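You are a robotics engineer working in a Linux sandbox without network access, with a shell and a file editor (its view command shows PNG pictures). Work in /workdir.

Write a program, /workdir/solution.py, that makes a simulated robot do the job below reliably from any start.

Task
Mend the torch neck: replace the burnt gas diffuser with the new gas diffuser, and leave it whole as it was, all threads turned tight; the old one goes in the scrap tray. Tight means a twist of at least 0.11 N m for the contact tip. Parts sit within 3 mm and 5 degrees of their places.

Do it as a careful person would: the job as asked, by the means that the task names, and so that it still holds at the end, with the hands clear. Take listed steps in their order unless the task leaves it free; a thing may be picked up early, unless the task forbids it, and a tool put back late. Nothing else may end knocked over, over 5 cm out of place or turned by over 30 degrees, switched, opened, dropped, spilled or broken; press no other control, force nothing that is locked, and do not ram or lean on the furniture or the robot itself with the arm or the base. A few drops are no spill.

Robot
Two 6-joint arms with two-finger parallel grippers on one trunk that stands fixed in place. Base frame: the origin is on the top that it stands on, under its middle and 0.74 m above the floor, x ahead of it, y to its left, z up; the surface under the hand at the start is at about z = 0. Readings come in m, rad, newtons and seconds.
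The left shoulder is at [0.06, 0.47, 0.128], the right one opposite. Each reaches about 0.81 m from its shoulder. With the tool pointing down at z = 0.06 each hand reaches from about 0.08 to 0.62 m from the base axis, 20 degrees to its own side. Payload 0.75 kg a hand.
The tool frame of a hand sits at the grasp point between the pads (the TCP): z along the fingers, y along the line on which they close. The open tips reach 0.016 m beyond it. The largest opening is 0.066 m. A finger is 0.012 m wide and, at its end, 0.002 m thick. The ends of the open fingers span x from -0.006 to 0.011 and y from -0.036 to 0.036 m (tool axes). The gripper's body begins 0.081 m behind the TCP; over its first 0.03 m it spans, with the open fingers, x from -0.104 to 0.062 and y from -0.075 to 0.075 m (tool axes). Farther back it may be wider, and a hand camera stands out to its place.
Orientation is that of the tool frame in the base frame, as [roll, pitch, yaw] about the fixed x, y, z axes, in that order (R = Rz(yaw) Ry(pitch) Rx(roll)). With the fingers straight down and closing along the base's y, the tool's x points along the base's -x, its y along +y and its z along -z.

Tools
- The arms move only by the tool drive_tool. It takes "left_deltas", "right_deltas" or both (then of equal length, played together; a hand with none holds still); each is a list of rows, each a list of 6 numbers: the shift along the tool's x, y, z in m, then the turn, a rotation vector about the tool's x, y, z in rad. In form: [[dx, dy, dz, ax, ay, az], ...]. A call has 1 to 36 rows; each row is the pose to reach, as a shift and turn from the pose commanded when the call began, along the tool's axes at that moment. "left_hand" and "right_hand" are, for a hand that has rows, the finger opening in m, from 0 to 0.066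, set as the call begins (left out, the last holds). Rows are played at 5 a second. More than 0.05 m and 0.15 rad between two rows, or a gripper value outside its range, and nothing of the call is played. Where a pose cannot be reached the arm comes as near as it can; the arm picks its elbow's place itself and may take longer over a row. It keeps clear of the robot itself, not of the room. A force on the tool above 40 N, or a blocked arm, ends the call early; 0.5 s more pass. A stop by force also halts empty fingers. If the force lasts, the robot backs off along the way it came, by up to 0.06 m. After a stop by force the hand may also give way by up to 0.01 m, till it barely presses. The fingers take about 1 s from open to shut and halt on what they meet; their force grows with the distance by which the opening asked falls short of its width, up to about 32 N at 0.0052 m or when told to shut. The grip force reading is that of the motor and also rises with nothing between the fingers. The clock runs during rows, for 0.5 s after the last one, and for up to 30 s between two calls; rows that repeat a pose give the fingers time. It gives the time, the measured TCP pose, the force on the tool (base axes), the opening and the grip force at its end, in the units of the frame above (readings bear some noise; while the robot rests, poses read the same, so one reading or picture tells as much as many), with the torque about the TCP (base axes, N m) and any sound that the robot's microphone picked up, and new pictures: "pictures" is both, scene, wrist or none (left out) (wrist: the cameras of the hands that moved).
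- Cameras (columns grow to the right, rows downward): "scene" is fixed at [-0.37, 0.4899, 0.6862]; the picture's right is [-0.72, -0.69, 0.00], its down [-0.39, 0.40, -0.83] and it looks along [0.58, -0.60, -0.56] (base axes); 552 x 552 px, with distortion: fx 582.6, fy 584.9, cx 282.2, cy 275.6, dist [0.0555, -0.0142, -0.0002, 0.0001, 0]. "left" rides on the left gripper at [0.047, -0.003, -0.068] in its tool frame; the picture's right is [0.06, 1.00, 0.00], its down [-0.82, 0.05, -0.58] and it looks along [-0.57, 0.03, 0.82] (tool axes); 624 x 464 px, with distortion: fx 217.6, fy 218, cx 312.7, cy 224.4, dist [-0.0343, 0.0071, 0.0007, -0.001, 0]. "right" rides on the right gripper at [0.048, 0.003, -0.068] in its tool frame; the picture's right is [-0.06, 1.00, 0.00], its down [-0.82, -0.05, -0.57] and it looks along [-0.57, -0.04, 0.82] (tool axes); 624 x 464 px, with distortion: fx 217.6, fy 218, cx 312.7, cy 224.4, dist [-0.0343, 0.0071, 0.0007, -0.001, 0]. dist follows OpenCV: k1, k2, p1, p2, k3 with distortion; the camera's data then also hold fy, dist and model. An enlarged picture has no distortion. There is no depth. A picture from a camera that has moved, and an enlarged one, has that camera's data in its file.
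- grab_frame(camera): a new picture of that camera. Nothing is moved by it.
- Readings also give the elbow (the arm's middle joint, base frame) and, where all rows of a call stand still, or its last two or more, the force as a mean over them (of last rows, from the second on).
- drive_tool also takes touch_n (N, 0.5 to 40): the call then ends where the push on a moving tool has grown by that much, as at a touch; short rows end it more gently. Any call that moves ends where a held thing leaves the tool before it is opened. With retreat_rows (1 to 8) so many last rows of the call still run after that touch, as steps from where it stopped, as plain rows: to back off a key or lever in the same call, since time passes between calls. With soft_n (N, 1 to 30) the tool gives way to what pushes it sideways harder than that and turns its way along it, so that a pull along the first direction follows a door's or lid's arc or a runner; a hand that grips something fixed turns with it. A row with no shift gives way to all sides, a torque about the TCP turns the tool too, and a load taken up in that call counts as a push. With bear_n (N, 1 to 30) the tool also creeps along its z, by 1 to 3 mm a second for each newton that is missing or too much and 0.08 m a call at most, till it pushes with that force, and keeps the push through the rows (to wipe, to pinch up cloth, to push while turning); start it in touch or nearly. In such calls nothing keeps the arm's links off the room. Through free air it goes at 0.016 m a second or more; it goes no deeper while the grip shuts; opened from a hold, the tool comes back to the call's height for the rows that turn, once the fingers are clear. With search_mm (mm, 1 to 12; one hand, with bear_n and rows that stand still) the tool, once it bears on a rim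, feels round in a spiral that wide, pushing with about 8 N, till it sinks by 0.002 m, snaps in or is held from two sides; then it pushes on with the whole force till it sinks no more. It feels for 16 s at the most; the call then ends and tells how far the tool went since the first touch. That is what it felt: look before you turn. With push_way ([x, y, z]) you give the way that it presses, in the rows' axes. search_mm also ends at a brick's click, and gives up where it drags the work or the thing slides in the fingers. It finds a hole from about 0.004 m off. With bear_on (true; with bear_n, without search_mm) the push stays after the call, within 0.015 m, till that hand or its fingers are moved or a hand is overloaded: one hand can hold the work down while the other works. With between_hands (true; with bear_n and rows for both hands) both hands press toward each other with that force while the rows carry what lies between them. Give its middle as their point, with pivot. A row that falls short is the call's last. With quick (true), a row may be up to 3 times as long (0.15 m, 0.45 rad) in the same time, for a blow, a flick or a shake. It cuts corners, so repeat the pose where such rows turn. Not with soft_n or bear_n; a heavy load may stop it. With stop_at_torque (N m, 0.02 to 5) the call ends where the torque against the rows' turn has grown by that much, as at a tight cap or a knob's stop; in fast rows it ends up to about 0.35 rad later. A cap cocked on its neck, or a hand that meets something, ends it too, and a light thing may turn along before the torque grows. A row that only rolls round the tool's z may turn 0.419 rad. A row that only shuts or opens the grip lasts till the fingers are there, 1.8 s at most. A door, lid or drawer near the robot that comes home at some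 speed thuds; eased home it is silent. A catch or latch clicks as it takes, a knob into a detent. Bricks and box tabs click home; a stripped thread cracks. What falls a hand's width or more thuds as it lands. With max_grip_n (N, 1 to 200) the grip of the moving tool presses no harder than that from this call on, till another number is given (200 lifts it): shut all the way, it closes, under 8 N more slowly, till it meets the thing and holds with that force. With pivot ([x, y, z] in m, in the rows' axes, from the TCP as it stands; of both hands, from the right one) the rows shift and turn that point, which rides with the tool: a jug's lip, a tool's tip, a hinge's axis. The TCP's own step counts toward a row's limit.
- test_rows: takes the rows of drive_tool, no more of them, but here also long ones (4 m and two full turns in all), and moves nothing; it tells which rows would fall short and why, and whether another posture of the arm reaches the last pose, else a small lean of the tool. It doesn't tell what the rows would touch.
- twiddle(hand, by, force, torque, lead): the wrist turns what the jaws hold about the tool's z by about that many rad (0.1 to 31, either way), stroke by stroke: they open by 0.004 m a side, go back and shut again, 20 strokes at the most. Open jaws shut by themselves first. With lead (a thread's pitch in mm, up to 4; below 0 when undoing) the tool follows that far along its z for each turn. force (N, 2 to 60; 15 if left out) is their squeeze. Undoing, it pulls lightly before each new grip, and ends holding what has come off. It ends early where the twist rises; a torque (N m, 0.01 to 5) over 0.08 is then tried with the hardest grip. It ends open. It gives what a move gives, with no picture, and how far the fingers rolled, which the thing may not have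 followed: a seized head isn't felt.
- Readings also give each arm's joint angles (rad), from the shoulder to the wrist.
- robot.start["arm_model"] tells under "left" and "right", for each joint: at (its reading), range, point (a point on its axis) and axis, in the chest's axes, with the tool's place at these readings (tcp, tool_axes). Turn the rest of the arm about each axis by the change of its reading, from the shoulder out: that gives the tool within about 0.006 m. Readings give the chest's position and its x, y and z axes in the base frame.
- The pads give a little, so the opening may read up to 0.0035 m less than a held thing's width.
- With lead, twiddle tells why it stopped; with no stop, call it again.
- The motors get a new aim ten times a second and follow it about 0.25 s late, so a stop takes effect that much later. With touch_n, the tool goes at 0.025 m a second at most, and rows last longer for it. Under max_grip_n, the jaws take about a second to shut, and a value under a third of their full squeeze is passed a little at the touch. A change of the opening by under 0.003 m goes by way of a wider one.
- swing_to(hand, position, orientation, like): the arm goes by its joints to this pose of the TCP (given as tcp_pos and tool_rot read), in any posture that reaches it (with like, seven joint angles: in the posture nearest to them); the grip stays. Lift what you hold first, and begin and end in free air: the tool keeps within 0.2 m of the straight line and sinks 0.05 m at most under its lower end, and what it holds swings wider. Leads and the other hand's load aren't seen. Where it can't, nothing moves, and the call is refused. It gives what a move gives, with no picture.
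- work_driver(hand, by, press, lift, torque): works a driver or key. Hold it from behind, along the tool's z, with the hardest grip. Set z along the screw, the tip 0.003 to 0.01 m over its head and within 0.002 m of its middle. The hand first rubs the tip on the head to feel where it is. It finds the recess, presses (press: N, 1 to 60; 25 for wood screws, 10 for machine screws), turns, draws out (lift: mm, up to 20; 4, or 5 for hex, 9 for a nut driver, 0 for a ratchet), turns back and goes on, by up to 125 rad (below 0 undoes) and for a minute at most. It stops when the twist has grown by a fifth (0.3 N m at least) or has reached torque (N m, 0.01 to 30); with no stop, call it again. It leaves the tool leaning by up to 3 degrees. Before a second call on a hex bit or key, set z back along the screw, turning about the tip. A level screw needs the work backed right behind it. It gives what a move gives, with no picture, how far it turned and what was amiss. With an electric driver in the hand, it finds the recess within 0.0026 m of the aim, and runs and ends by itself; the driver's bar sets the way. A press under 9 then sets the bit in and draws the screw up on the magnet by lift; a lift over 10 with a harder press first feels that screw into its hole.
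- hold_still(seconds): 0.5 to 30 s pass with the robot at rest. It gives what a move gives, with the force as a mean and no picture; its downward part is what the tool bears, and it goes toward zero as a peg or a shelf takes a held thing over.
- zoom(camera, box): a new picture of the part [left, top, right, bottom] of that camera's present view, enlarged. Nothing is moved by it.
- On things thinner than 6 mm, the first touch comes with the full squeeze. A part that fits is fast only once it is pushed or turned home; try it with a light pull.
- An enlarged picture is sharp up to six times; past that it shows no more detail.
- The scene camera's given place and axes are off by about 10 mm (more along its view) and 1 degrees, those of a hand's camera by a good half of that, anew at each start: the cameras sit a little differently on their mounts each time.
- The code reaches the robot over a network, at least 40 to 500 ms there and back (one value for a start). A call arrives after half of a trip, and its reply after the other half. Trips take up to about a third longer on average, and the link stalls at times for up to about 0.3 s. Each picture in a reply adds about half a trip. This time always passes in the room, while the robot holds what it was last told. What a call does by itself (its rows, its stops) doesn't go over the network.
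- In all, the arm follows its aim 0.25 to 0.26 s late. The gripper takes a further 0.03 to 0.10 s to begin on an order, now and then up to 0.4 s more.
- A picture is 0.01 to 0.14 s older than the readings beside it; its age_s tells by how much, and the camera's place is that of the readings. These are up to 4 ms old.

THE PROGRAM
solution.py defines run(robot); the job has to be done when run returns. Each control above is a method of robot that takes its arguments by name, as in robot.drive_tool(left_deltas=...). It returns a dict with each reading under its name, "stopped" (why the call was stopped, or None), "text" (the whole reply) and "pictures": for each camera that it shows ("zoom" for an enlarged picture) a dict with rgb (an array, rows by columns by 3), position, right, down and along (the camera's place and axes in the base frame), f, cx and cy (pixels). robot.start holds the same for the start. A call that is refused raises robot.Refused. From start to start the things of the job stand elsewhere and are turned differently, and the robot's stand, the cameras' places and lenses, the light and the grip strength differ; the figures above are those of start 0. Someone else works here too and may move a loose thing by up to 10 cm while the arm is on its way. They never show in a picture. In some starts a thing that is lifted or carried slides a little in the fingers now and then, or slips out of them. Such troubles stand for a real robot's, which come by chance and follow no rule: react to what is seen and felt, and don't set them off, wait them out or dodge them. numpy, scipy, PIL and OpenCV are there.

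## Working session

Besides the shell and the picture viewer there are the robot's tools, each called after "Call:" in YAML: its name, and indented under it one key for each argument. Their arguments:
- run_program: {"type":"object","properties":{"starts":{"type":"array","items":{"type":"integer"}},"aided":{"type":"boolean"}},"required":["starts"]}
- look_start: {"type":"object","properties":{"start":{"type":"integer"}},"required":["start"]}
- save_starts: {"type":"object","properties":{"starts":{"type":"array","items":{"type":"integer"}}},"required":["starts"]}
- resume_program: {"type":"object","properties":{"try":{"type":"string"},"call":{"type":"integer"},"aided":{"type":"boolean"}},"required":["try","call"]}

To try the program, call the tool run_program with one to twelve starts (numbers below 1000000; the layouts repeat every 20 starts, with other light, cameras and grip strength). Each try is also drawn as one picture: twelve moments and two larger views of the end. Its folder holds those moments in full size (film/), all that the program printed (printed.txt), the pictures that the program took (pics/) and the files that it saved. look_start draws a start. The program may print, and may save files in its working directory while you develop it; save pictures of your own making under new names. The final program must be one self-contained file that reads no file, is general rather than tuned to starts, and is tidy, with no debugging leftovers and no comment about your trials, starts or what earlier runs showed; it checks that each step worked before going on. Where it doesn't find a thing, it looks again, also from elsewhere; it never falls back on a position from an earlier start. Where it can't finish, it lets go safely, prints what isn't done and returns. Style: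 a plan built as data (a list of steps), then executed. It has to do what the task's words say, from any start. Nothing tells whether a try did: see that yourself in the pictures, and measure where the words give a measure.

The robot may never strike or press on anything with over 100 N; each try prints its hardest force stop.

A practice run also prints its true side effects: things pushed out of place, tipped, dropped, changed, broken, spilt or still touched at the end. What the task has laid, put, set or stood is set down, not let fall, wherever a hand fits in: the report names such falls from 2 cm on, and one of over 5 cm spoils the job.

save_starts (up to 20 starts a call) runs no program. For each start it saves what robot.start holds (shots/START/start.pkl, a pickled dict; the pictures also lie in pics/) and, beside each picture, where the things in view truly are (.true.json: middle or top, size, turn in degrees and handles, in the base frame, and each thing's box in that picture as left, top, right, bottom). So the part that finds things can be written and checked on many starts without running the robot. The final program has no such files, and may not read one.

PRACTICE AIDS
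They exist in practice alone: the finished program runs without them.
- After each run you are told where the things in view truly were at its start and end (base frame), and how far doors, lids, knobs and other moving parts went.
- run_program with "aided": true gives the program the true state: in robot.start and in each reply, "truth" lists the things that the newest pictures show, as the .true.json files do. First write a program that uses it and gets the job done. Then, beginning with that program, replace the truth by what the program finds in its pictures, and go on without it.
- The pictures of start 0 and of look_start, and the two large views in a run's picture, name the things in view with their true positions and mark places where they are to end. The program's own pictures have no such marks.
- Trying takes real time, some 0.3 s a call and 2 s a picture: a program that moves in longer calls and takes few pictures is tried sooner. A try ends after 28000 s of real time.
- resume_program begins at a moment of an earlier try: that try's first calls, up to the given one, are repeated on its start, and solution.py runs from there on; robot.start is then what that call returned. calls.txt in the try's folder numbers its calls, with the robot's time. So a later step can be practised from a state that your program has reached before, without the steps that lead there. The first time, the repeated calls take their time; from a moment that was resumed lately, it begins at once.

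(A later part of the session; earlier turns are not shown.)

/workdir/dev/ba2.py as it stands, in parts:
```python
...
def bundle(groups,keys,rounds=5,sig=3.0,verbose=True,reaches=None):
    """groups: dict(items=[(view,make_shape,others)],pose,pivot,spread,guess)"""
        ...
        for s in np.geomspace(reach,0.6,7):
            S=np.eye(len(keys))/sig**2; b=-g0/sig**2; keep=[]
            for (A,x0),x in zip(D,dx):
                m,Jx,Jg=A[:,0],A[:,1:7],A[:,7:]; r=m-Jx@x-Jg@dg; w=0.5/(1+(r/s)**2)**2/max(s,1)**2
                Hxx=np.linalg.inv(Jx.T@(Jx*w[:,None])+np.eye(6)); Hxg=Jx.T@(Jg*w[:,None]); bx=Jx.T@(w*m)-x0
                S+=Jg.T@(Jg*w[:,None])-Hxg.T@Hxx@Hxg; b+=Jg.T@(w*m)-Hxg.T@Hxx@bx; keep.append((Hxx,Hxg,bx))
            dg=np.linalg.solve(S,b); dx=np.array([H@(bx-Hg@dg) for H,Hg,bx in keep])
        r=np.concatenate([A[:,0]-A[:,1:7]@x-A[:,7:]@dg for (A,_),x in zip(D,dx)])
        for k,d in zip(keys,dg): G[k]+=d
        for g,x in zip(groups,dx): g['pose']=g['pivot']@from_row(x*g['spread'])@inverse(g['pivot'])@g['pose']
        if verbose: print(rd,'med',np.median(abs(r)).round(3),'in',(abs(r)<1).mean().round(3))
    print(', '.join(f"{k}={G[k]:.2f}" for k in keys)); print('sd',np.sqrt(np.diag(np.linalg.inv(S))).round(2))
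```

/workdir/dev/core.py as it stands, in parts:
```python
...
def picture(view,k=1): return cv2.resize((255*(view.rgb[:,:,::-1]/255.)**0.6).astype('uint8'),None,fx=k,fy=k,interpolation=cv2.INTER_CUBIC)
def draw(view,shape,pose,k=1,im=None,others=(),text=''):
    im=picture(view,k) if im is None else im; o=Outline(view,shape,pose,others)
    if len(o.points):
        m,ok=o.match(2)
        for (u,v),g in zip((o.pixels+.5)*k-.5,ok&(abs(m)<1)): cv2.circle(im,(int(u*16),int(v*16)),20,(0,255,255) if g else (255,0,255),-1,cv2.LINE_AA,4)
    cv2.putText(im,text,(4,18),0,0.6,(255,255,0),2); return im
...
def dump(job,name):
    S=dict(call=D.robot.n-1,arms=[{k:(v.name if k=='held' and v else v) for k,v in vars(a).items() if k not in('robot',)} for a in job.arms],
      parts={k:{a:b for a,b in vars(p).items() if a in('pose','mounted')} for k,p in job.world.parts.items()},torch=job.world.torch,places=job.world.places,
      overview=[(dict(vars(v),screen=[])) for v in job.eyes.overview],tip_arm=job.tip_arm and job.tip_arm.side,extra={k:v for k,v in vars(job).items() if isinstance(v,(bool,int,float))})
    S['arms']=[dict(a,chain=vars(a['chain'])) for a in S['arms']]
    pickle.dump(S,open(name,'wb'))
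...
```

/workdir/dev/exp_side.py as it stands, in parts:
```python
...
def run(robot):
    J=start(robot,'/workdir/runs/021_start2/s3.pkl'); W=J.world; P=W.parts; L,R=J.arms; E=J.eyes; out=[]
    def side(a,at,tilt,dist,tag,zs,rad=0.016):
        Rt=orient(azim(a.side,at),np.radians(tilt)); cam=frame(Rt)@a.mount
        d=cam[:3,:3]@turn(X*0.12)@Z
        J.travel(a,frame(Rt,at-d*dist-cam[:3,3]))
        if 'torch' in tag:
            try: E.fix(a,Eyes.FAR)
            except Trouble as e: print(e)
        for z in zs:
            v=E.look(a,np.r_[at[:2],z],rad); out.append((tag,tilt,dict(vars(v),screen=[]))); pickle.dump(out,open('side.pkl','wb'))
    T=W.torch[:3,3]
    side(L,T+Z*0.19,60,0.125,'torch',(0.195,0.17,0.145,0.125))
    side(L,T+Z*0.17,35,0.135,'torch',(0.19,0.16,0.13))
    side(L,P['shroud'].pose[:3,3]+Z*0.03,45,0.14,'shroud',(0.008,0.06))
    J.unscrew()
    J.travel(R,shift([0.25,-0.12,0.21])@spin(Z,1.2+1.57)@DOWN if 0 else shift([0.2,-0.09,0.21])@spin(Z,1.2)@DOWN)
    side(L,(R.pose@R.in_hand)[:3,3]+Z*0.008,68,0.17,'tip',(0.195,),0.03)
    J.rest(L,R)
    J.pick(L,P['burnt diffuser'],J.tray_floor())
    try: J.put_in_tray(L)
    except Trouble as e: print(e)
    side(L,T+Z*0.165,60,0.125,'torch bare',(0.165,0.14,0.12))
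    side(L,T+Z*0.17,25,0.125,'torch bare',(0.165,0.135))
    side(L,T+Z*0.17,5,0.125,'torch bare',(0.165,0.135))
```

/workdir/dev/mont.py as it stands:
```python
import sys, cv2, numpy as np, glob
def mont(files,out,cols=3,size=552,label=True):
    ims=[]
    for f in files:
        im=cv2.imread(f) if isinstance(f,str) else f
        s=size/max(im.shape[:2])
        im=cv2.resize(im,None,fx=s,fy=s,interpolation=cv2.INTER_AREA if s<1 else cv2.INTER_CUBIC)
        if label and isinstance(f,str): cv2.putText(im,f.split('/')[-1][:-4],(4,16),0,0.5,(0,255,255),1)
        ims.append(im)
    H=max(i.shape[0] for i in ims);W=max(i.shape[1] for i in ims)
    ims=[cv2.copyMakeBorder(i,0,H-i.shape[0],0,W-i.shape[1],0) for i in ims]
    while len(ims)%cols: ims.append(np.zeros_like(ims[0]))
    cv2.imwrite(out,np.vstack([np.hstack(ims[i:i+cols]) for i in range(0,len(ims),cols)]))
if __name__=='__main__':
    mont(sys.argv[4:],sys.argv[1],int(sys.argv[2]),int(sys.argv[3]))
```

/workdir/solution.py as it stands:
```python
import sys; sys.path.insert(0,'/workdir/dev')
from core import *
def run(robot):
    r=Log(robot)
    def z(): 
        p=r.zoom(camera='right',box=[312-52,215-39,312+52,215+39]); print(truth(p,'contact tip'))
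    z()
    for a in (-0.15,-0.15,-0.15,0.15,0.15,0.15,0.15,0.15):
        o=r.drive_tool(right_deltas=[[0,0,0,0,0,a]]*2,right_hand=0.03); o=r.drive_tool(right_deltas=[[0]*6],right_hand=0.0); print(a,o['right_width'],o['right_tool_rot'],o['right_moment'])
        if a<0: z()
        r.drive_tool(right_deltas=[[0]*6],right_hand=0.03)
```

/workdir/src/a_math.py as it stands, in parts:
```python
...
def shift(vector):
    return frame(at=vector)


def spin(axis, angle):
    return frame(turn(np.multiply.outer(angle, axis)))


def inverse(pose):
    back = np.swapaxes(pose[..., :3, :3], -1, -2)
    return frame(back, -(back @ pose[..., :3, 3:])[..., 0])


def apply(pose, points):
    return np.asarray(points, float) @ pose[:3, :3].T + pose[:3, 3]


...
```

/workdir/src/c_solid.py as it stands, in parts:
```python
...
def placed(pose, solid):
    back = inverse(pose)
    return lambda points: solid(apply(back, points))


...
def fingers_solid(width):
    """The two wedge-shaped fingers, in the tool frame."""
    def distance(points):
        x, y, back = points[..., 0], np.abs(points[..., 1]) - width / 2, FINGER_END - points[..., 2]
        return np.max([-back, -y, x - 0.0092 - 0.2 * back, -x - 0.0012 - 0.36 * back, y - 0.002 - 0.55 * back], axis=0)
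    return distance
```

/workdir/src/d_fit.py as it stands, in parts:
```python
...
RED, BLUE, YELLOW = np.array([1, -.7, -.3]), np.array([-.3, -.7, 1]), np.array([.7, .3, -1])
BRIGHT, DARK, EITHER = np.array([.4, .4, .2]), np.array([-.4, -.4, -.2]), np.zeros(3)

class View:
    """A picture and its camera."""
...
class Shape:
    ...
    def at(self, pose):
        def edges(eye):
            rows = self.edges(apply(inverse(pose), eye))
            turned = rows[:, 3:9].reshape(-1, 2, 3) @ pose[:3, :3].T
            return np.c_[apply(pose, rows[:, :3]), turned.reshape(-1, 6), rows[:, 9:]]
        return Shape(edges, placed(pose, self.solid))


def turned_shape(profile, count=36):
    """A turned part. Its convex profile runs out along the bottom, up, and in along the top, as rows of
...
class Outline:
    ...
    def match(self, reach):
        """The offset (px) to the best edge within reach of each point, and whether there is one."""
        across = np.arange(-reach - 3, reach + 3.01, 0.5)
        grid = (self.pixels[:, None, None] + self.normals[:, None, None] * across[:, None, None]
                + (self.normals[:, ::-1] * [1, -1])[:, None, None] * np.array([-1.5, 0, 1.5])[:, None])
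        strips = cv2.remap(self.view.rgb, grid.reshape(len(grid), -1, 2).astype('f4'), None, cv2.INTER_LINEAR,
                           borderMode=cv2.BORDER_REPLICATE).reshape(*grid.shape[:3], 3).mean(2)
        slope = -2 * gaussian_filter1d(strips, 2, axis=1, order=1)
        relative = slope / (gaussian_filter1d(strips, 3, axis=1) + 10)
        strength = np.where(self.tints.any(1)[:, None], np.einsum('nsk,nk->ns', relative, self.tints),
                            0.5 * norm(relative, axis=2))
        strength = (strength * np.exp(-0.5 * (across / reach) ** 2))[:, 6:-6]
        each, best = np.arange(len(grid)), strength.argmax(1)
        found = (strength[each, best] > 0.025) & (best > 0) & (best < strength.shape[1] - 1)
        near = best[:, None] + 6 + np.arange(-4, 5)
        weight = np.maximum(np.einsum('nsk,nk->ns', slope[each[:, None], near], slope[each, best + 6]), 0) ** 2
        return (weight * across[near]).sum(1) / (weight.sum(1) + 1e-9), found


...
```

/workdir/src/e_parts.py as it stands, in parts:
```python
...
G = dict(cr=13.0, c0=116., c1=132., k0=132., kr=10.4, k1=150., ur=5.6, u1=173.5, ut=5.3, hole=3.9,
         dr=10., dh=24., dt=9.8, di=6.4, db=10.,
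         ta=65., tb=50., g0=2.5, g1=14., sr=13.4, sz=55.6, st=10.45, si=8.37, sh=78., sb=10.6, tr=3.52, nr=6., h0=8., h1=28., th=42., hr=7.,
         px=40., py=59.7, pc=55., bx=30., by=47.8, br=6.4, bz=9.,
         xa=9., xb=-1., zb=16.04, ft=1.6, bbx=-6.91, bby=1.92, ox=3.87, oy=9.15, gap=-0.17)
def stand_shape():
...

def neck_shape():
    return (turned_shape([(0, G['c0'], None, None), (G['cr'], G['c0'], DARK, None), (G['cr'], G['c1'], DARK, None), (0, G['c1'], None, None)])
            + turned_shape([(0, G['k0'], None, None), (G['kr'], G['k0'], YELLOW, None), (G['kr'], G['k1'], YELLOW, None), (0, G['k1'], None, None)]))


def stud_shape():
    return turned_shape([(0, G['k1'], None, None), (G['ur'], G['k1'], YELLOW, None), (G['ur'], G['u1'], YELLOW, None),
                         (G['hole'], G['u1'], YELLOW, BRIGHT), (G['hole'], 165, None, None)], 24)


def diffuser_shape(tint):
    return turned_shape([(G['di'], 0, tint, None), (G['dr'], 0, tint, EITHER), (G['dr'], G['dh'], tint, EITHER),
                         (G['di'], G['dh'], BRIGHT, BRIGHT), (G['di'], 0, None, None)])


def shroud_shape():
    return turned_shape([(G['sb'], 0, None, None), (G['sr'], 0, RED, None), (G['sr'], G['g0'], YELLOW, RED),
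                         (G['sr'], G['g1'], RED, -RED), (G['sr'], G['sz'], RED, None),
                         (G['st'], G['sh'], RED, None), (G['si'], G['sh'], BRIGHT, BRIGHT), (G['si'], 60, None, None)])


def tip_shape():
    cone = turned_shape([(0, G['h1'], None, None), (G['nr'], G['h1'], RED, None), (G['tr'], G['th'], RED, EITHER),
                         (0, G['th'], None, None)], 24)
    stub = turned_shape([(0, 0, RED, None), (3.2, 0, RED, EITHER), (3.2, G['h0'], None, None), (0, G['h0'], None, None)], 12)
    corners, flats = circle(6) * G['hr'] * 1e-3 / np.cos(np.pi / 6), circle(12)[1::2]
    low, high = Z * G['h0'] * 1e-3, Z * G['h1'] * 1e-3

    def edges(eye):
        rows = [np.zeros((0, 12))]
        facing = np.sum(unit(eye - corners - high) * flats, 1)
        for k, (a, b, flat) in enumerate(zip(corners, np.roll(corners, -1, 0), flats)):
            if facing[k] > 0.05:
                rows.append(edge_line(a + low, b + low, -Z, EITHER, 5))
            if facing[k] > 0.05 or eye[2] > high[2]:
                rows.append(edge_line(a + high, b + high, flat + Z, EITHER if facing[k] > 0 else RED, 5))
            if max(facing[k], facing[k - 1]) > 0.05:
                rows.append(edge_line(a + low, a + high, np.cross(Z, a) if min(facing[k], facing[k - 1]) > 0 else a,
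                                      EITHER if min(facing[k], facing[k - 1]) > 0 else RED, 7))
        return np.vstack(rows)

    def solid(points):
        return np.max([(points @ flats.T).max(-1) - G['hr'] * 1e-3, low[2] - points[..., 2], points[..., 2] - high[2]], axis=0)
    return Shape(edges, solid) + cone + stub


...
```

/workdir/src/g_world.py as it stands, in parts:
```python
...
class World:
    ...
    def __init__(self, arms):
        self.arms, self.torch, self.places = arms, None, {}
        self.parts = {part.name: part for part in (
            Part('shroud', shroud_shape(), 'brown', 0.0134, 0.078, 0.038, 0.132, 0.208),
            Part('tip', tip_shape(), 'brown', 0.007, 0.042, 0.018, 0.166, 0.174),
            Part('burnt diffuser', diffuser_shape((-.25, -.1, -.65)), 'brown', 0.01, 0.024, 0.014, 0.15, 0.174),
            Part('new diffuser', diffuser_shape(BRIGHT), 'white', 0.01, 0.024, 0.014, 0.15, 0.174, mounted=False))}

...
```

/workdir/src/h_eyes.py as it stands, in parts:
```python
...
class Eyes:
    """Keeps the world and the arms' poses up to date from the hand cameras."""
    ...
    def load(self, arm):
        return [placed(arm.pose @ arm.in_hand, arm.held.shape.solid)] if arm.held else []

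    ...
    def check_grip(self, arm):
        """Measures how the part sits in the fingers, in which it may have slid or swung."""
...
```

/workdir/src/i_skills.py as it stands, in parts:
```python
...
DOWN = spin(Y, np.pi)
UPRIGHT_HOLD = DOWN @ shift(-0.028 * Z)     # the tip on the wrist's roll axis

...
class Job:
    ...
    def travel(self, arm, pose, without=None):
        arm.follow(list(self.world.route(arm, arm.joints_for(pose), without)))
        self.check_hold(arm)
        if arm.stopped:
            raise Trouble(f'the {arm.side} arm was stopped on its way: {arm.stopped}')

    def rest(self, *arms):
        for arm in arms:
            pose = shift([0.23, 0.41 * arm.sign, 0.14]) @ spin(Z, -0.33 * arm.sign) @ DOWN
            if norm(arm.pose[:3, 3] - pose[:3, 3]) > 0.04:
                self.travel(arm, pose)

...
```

View /workdir/dev/a.png

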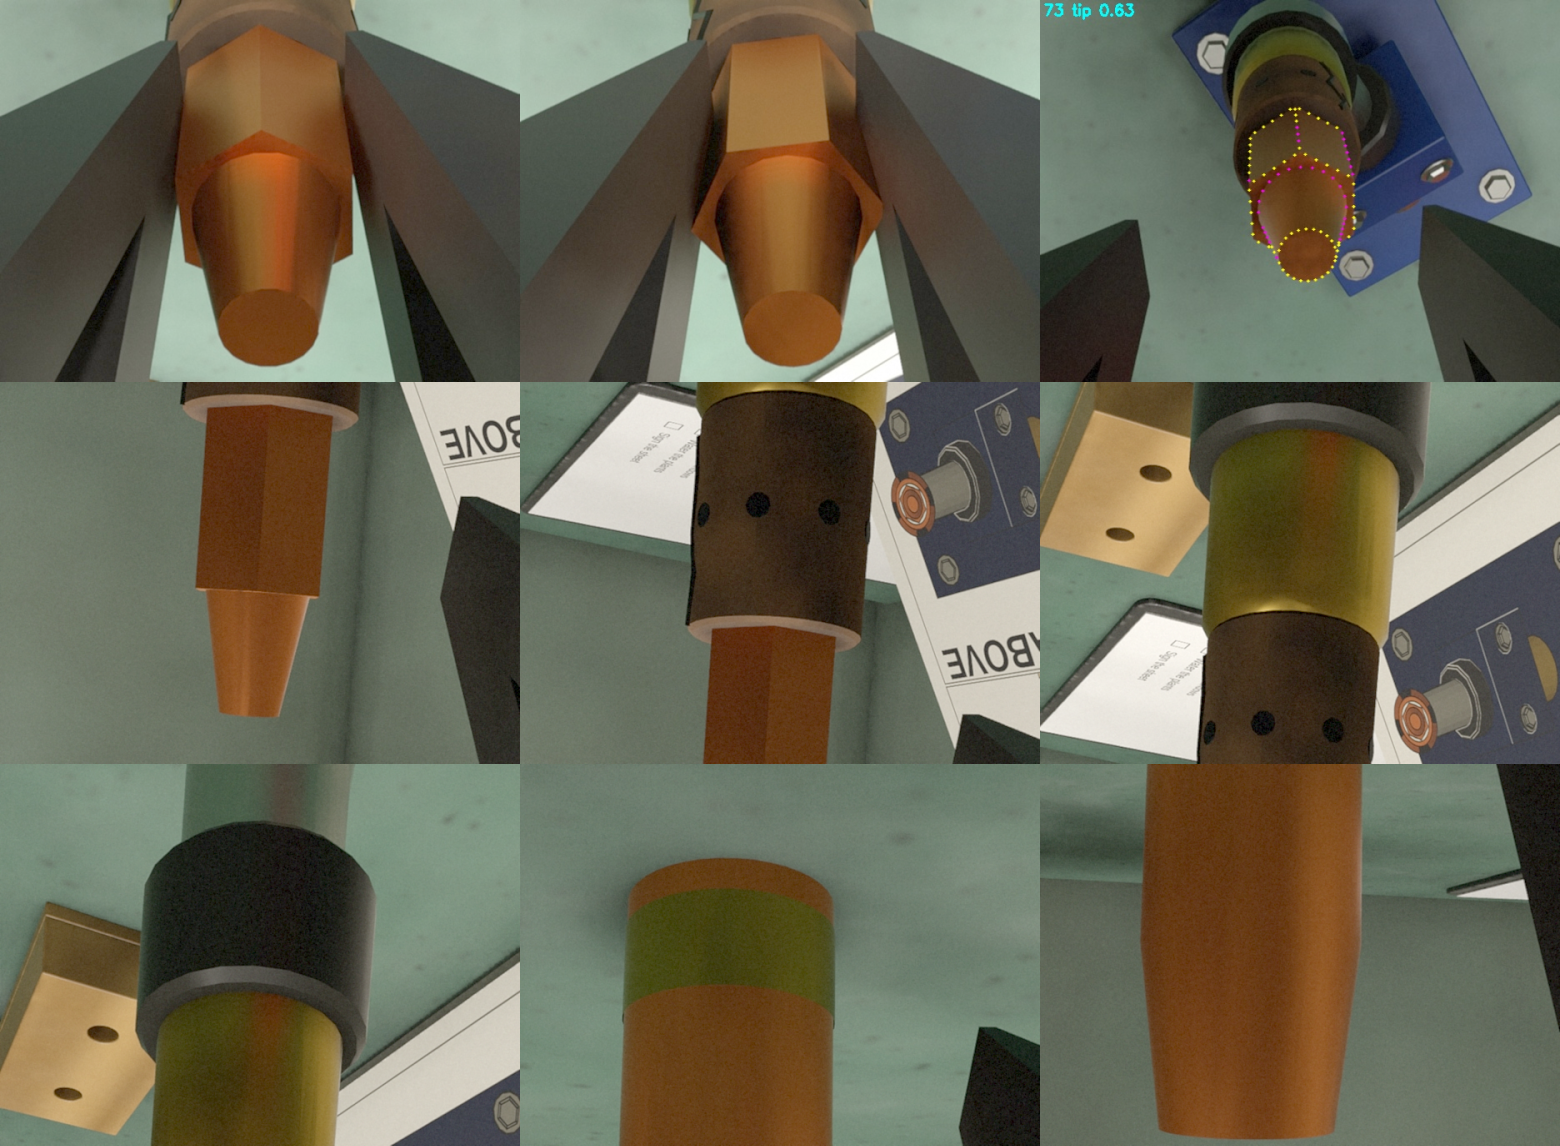

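```bash
cd /workdir; python - <<'E'
s=open('src/i_skills.py').read()
s=s.replace("UPRIGHT_HOLD = DOWN @ shift(-0.028 * Z)     # the tip on the wrist's roll axis","UPRIGHT_HOLD = DOWN @ shift(-0.028 * Z) @ spin(Z, np.pi / 6)    # the tip on the wrist's roll axis, gripped narrowest")
open('src/i_skills.py','w').write(s)
E
cp dev/exp_side.py solution.py; sed -i "s/^    side(L,T+Z\*0.165,60/    dump(J,'s6.pkl')\n    side(L,T+Z*0.165,55/" solution.py; cat >> solution.py <<'E'
    J.rest(L); J.travel(R,shift(T+Z*0.225)@spin(Z,1.1)@DOWN); E.fix(R,Eyes.FAR); E.check_grip(R); E.fix(R,Eyes.NEAR,0.17)
E
```

```text
(no output)
```

Call:
resume_program:
  try: "021_start2"
  call: 48
  aided: true

```text
start 2: the program ran to its end; ended at 460 s after 152 calls; force stops 0; side effects: tn tip is still touched; picture: runs/027_start2/film.png
truly, at the start (base frame, m): gas diffuser middle [0.118, -0.215, 0.012], turned 131.0 degrees; contact tip middle [0.29, -0.01, 0.187], turned -90.0 degrees; gas shroud middle [0.29, -0.01, 0.171], turned -90.0 degrees; scrap tray top [0.254, 0.243, 0.004], turned -106.0 degrees; scrap tray middle [0.254, 0.243, 0.015], turned -106.0 degrees; tip block middle [0.357, -0.241, 0.01], turned -83.0 degrees; clipboard middle [0.57, -0.45, 0.009], turned -86.0 degrees
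truly, at the end (base frame, m): gas diffuser middle [0.118, -0.215, 0.012], turned 131.0 degrees; contact tip middle [0.291, -0.009, 0.211], turned 5.0 degrees; gas shroud middle [0.205, -0.18, 0.039], turned -103.0 degrees; burnt gas diffuser middle [0.254, 0.243, 0.016], turned -46.0 degrees; scrap tray top [0.255, 0.242, 0.004], turned -106.0 degrees; scrap tray middle [0.255, 0.242, 0.015], turned -106.0 degrees; leaflet middle [0.544, -0.068, 0.133], turned -88.0 degrees; tip block middle [0.357, -0.241, 0.01], turned -83.0 degrees
  [52] fix l sup 0.56/503 x 2.0 2.9 1.0 -1.1 -2.4 0.5
  [59] fix l sup 0.69/502 x -2.1 -3.5 -2.2 0.2 1.2 -1.1
  [72] fix r sup 0.63/696 x -1.7 2.5 0.1 0.9 0.2 0.4
  [73] tip r sup 0.66/118 x -0.1 0.0 0.0 0.1 -0.0 0.1
  [75] fix r sup 0.65/299 x 1.4 -0.9 0.3 -0.8 0.1 0.0
  [77] fix r sup 0.65/297 x 0.1 -0.3 -0.1 0.0 0.0 -0.0
   pulled [0.009 0.201 0.026] 0.0128 [ 0.33 -0.27  0.05]
   pulled [0.005 0.101 0.015] 0.0128 [ 0.37 -0.28 -0.02]
   pulled [0.108 0.199 0.018] 0.0128 [ 0.33 -0.29 -0.06]
   pulled [0.116 0.3   0.134] 0.0128 [ 0.34 -0.1  -0.02]
   pulled [0.014 0.2   0.033] 0.0128 [ 0.36 -0.19  0.03]
   pulled [ 0.009  0.199 -0.077] 0.0128 [ 0.44 -0.15  0.05]
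   pulled [ 0.234 -0.083  3.117] 0.0128 [ 0.31 -0.08  0.  ]
  [131] grip r sup 0.64/93 x 0.0 -1.3 -2.0 0.2 0.5 -0.1
  [148] fix l sup 0.65/506 x -2.0 -0.4 0.2 0.4 -0.3 -0.2
  [151] fix l sup 0.59/239 x 0.9 0.3 0.6 -0.0 -0.0 0.1
  [155] grip l sup 0.60/93 x 2.0 0.3 -1.3 -0.1 1.6 0.0
  [158] tray l sup 0.99/48 x -8.5 -15.5 -7.3 -0.3 -0.1 0.5
  [160] tray l sup 0.90/40 x -3.5 -3.0 1.5 -0.7 0.1 0.2
  [162] grip l sup 0.60/95 x -0.0 -0.6 -0.4 -0.0 0.2 -0.1
  [175] sight burnt diffuser l sup 0.45/105 x -1.0 0.1 1.0 0.2 -0.1 0.0
  [179] fix l sup 0.65/292 x 3.6 0.5 -0.5 -0.5 -1.2 0.6
  [185] fix l sup 0.70/340 x -2.5 -2.2 -0.1 1.0 1.5 0.3
  [190] fix l sup 0.70/398 x -0.9 -0.2 -1.7 0.3 -0.5 -0.3
  [198] fix r sup 0.61/436 x 0.1 -1.8 0.1 -0.2 0.4 -0.2
  [199] grip r sup 0.73/97 x 1.0 1.0 -0.1 -0.0 0.2 0.0
  [200] fix r sup 0.52/197 x 0.4 0.5 -0.6 0.2 -0.2 -0.2
```

```bash
cd /workdir/dev; python - <<'E'
from core import *
S=pickle.load(open('/workdir/runs/027_start2/side.pkl','rb')); ims=[]
print([(i,t,k) for i,(t,k,d) in enumerate(S)])
for i in (9,10,11,13,15):
    v=View.__new__(View); vars(v).update(S[i][2]); ims.append(picture(v))
ims.append(cv2.imread(glob.glob('/workdir/runs/027_start2/ov/200*')[0]))
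mont(ims,'a.png',3,520)
E
```

```text
[(0, 'torch', 60), (1, 'torch', 60), (2, 'torch', 60), (3, 'torch', 60), (4, 'torch', 35), (5, 'torch', 35), (6, 'torch', 35), (7, 'shroud', 45), (8, 'shroud', 45), (9, 'tip', 68), (10, 'torch bare', 55), (11, 'torch bare', 55), (12, 'torch bare', 55), (13, 'torch bare', 25), (14, 'torch bare', 25), (15, 'torch bare', 5), (16, 'torch bare', 5)]
```

View /workdir/dev/a.png

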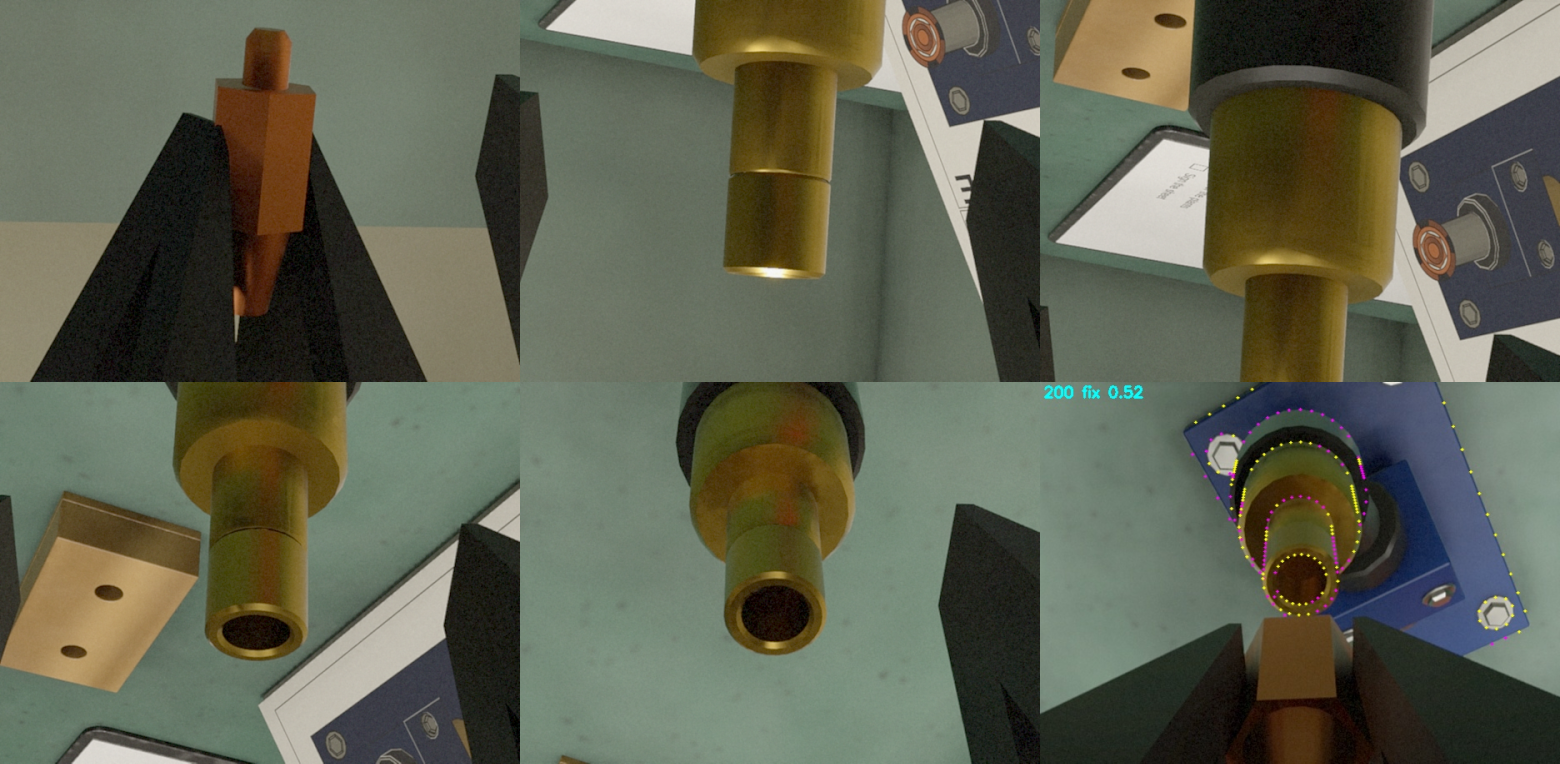

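```bash
cd /workdir; python - <<'E'
s=open('src/e_parts.py').read()
a=s.index("def neck_shape"); b=s.index("def tip_shape")
s=s[:a]+'''def neck_shape():
    collar = [(0, G['c0'], None, None), (G['cr'] - G['cd'], G['c0'], DARK, None), (G['cr'], G['c0'] + G['cd'], DARK, None),
              (G['cr'], G['c1'] - G['cc'], DARK, None), (G['cr'] - G['cc'], G['c1'], None, None), (0, G['c1'], None, None)]
    body = [(0, G['k0'], None, None), (G['kr'], G['k0'], YELLOW, None), (G['kr'], G['k1'] - G['kc'], YELLOW, None),
            (G['kr'] - G['kc'], G['k1'], YELLOW, None), (0, G['k1'], None, None)]
    return turned_shape(collar) + turned_shape(body)


def stud_shape():
    return turned_shape([(0, G['k1'] - 5, None, None), (G['ur'], G['k1'] - 5, YELLOW, None), (G['ur'], G['u1'] - G['uc'], YELLOW, None),
                         (G['ur'] - G['uc'], G['u1'], YELLOW, None), (G['hole'], G['u1'], BRIGHT, BRIGHT), (G['hole'], 165, None, None)])


def diffuser_shape(tint):
    r, i, h, c, d = G['dr'], G['di'], G['dh'], G['dc'], G['dd']
    return turned_shape([(i, d, None, None), (i + d, 0, tint, None), (r - c, 0, tint, None), (r, c, tint, DARK),
                         (r, h - c, tint, DARK), (r - c, h, tint, None), (i + d, h, BRIGHT, None),
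                         (i, h - d, BRIGHT, BRIGHT), (i, d, None, None)])


def shroud_shape():
    return turned_shape([(G['sb'], 0, RED, None), (G['sr'], 0, RED, EITHER), (G['sr'], G['g0'], YELLOW, RED),
                         (G['sr'], G['g1'], RED, -RED), (G['sr'], G['sz'], RED, None),
                         (G['st'], G['sh'], RED, DARK), (G['si'], G['sh'], BRIGHT, BRIGHT), (G['si'], 60, None, None)])


'''+s[b:]
s=s.replace("ta=65., tb=50., g0=2.5, g1=14.,","ta=65., tb=50., g0=4., g1=15., cc=1.4, cd=1.4, kc=0.8, uc=0.6, dc=0.5, dd=0.5,")
s=s.replace("cone = turned_shape([(0, G['h1'], None, None), (G['nr'], G['h1'], RED, None),","cone = turned_shape([(0, G['h1'], None, None), (G['nr'], G['h1'], EITHER, None),")
open('src/e_parts.py','w').write(s)
s=open('src/d_fit.py').read()
s=s.replace("""BRIGHT, DARK, EITHER =""","""GREY, SOOT = np.array([.9, -.8, .4]), np.array([-.25, -.1, -.65])
BRIGHT, DARK, EITHER =""")
s=s.replace("""        strength = np.where(self.tints.any(1)[:, None], np.einsum('nsk,nk->ns', relative, self.tints),
                            0.5 * norm(relative, axis=2))
""","""        strength = np.maximum(np.einsum('nsk,nk->ns', relative, self.tints),
                              np.where(self.tints.any(1), 0.2, 0.5)[:, None] * norm(relative, axis=2))
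""")
open('src/d_fit.py','w').write(s)
s=open('src/g_world.py').read()
s=s.replace("diffuser_shape((-.25, -.1, -.65))","diffuser_shape(SOOT)").replace("diffuser_shape(BRIGHT)","diffuser_shape(GREY)")
open('src/g_world.py','w').write(s)
E
cat > dev/ds.py <<'E'
from ba2 import *
import core
def fits(run):
    d=glob.glob(f'/workdir/runs/{run}*')[0]; out=[]; P={}
    with open(d+'/log/fits.pkl','rb') as f:
        while True:
            try: out.append(pickle.load(f))
            except EOFError: break
    with open(d+'/log/all.pkl','rb') as f:
        while True:
            try: e=pickle.load(f)
            except EOFError: break
            if e[1] in('zoom','grab_frame'): P[e[0]]=list(e[3]['pictures'].values())[0]
    for f in out:
        if f['tag'] in('fingers','torch'): continue
        f['run']=run; f['V']=[]
        for k,pose in enumerate(f['views']):
            p=dict(P[f['call']-len(f['views'])+1+k]); p['rgb']=cv2.imdecode(p['rgb'],1)[:,:,::-1].copy(); v=View(p); v.pose=pose; v.screen=[placed(f['tool'],fingers_solid(f['width']))]; f['V'].append(v)
        yield f
MK={'shroud':shroud_shape,'tip':tip_shape,'burnt diffuser':lambda:diffuser_shape(SOOT),'new diffuser':lambda:diffuser_shape(GREY)}
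def torch_maker(state,torch):
    def mk():
        s=stand_shape()+neck_shape()
        if state['shroud'][0]: return s+shroud_shape().at(shift(Z*.132))
        for k,(m,p) in state.items():
            if m: s+=MK[k]().at(inverse(torch)@p)
        return s+stud_shape()
    return mk
def maker(f):
    if f['tag']=='fix': return torch_maker(f['state'],f['torch']),([placed(f['tool']@f['in_hand'],MK[f['held']]().solid)] if f['held'] else [])
    if f['tag']=='grip': return MK[f['held']],[]
    if f['tag']=='tip': return MK['tip'],[]
    if f['tag']=='tray': return tray_shape,[]
    return MK[f['tag'][6:]],[]
def group(f):
    mk,oth=maker(f); c=apply(f['pose'],Z*(0.16 if f['tag']=='fix' else 0.015))
    return dict(items=[(v,mk,oth) for v in f['V']],pose=f['pose'],pivot=shift(c),spread=np.array([.003]*3+[.03,.03,.01]),name=f"{f['run']}:{f['call']} {f['tag']}")
def show(groups,idx,cols=3,size=520):
    ims=[]
    for i in idx:
        g=groups[i[0] if isinstance(i,tuple) else i]; v,mk,oth=g['items'][i[1] if isinstance(i,tuple) else -1]; ims.append(draw(v,mk(),g['pose'],others=oth,text=g['name']))
    mont(ims,'/workdir/dev/a.png',cols,size)
E
cat > dev/t.py <<'E'
from ds import *
F=[f for r in('027','023') for f in fits(r)]; S=pickle.load(open('/workdir/runs/027_start2/side.pkl','rb'))
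def sv(i): v=View.__new__(View); vars(v).update(S[i][2]); return v
groups=[]
for f in F:
    if f['tag']=='fix' and (f['run'],f['call']) not in(('023',224),):
        g=group(f); ex={52:(0,1,2,3),59:(4,5,6),179:(10,11,12),185:(13,14),190:(15,16)}.get(f['call'],()) if f['run']=='027' else ()
        for i in ex:
            v=sv(i); v.pose=f['pose']@inverse(f['torch'])@v.pose; v.screen=f['V'][0].screen; g['items'].append((v,)+g['items'][0][1:])
        groups.append(g)
print(len(groups))
t=time.time()
bundle(groups,['cr','c0','c1','cc','cd','k0','kr','kc','ur','u1','uc','hole','dr','dc','nr','tr','h1','hr'],rounds=5,sig=1.5,reaches=[8,6,4,3,2])
print(time.time()-t); pickle.dump(G,open('G1.pkl','wb'))
n={g['name'].split()[0]:i for i,g in enumerate(groups)}
show(groups,[(n['027:52'],3),(n['027:52'],4),(n['027:52'],5),(n['027:179'],2),(n['027:185'],2),n['027:200']])
E
cd dev; python t.py
```

```text
20
0 med 0.645 in 0.622
1 med 0.616 in 0.636
2 med 0.525 in 0.704
3 med 0.457 in 0.754
4 med 0.389 in 0.821
cr=13.32, c0=116.25, c1=132.27, cc=1.13, cd=0.73, k0=132.07, kr=10.71, kc=1.59, ur=5.70, u1=172.36, uc=-0.02, hole=3.87, dr=9.97, dc=0.47, nr=5.98, tr=3.46, h1=28.01, hr=6.94
sd [0.02 0.21 1.06 1.06 0.23 0.06 0.02 0.08 0.01 0.04 0.01 0.02 0.02 0.03 0.04 0.03 0.04 0.02]
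68.19512629508972
```

View /workdir/dev/a.png

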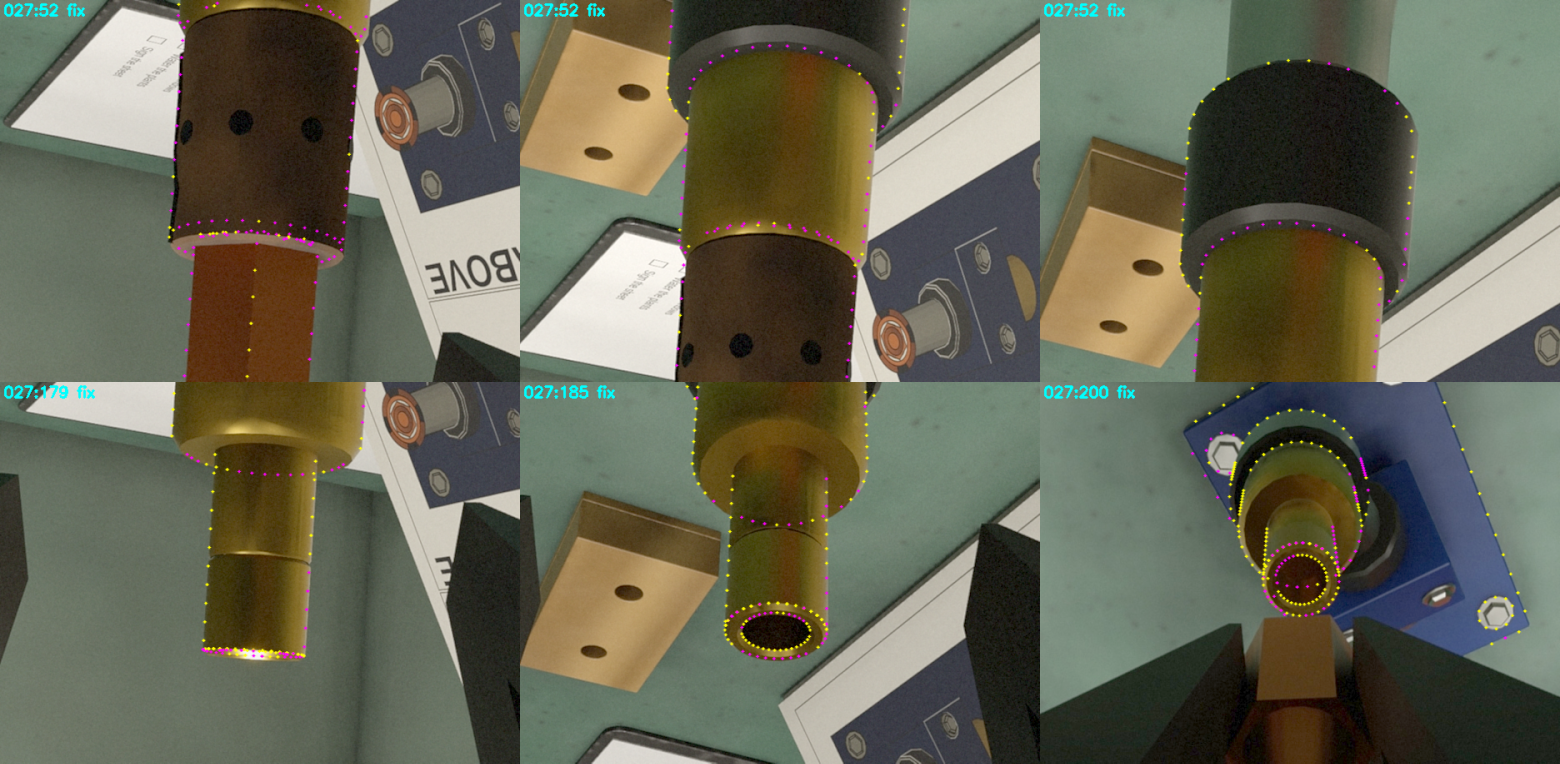

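```bash
cd /workdir/dev; python - <<'E'
s=open('ba2.py').read()
s=s.replace("for k,d in zip(keys,dg): G[k]+=d","for k,d in zip(keys,dg): G[k]=max(G[k]+d,0.15)")
open('ba2.py','w').write(s)
E
cat > t.py <<'E'
from ds import *
G.update(cr=13.35,c0=116.2,c1=132.,cc=1.2,cd=1.0,k0=132.,kr=10.7,kc=1.2,ur=5.7,u1=173.,uc=0.6,hole=3.87,dr=10,dc=.5,nr=6,tr=3.5)
F=[f for r in('027','023') for f in fits(r)]; S=pickle.load(open('/workdir/runs/027_start2/side.pkl','rb'))
def sv(i): v=View.__new__(View); vars(v).update(S[i][2]); return v
groups=[]
for f in F:
    if f['tag']=='fix' and (f['run'],f['call']) not in(('023',224),('023',194),('023',204),('023',197)):
        g=group(f); ex={52:(0,1,2,3),59:(4,5,6),179:(10,11,12),185:(13,14),190:(15,16)}.get(f['call'],()) if f['run']=='027' else ()
        for i in ex:
            v=sv(i); v.pose=f['pose']@inverse(f['torch'])@v.pose; v.screen=f['V'][0].screen; g['items'].append((v,)+g['items'][0][1:])
        vs=[it[0] for it in g['items']]; k=min(1,len(vs)-1)
        ft=Fit([vs[k]]+vs[:k]+vs[k+1:],g['items'][0][1](),g['pose'],g['pivot'],[.002]*3+[.015,.015,.005],g['items'][0][2]); print(g['name'],round(ft.support,2),(ft.x*ft.spread*1e3).round(1)); g['pose']=ft.pose
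        groups.append(g)
bundle(groups,['cr','c0','cc','cd','k0','kr','kc','ur','u1','uc','hole','dr','dc','nr','tr','h1','hr'],rounds=4,sig=0.4,reaches=[5,4,3,2])
pickle.dump(G,open('G1.pkl','wb'))
n={g['name'].split()[0]:i for i,g in enumerate(groups)}
show(groups,[(n['027:52'],3),(n['027:52'],4),(n['027:179'],2),(n['027:185'],2)],2,780)
E
python t.py
```

```text
027:52 fix 0.44 [  0.2  -0.1   0.5 -12.7  -7.9   0.1]
027:59 fix 0.69 [ 0.2  0.2  0.   1.1 -3.9  0.9]
027:72 fix 0.69 [ 0.  -0.1  0.2 -0.1 -0.6  1.4]
027:75 fix 0.79 [ 0.  -0.   0.1 -0.5 -0.3  0.7]
027:77 fix 0.79 [-0.  -0.   0.1 -1.1 -0.5  1.1]
027:148 fix 0.69 [ 0.3 -0.4 -0.3  1.7  1.   0.1]
027:151 fix 0.7 [ 0.3 -0.2  0.1  1.9  0.8  0.4]
027:179 fix 0.66 [-0.9  2.2  1.5 21.1  7.   0. ]
027:185 fix 0.69 [-0.3  0.9  1.3 -0.7 -2.6  0.1]
027:190 fix 0.66 [ 0.3 -0.2  0.3  0.8  0.1  0.9]
027:198 fix 0.69 [-0.2  0.3  0.4 -2.1 -1.5 -0.1]
027:200 fix 0.64 [-0.   0.3  0.2 -1.9  0.3 -0.8]
023:168 fix 0.77 [ 0.3 -0.4 -0.2 11.7  2.3 -0. ]
023:173 fix 0.65 [ 0.5 -0.9 -0.3 -1.   3.4  0. ]
023:181 fix 0.77 [ 0.6 -1.1 -1.2  3.4 -0.1 -0. ]
023:184 fix 0.71 [ 0.8 -1.6 -0.9 -4.3 -2.6 -0. ]
023:207 fix 0.66 [ 0.7 -1.4 -0.9 -5.2 -2.6 -0. ]
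0 med 0.545 in 0.682
1 med 0.494 in 0.72
2 med 0.434 in 0.76
3 med 0.376 in 0.821
cr=13.33, c0=116.11, cc=0.92, cd=0.89, k0=132.04, kr=10.73, kc=1.57, ur=5.73, u1=172.42, uc=0.15, hole=3.88, dr=9.96, dc=0.46, nr=5.95, tr=3.45, h1=28.00, hr=6.93
sd [0.02 0.17 0.1  0.18 0.06 0.02 0.08 0.02 0.04 0.07 0.02 0.02 0.03 0.04 0.03 0.04 0.02]
```

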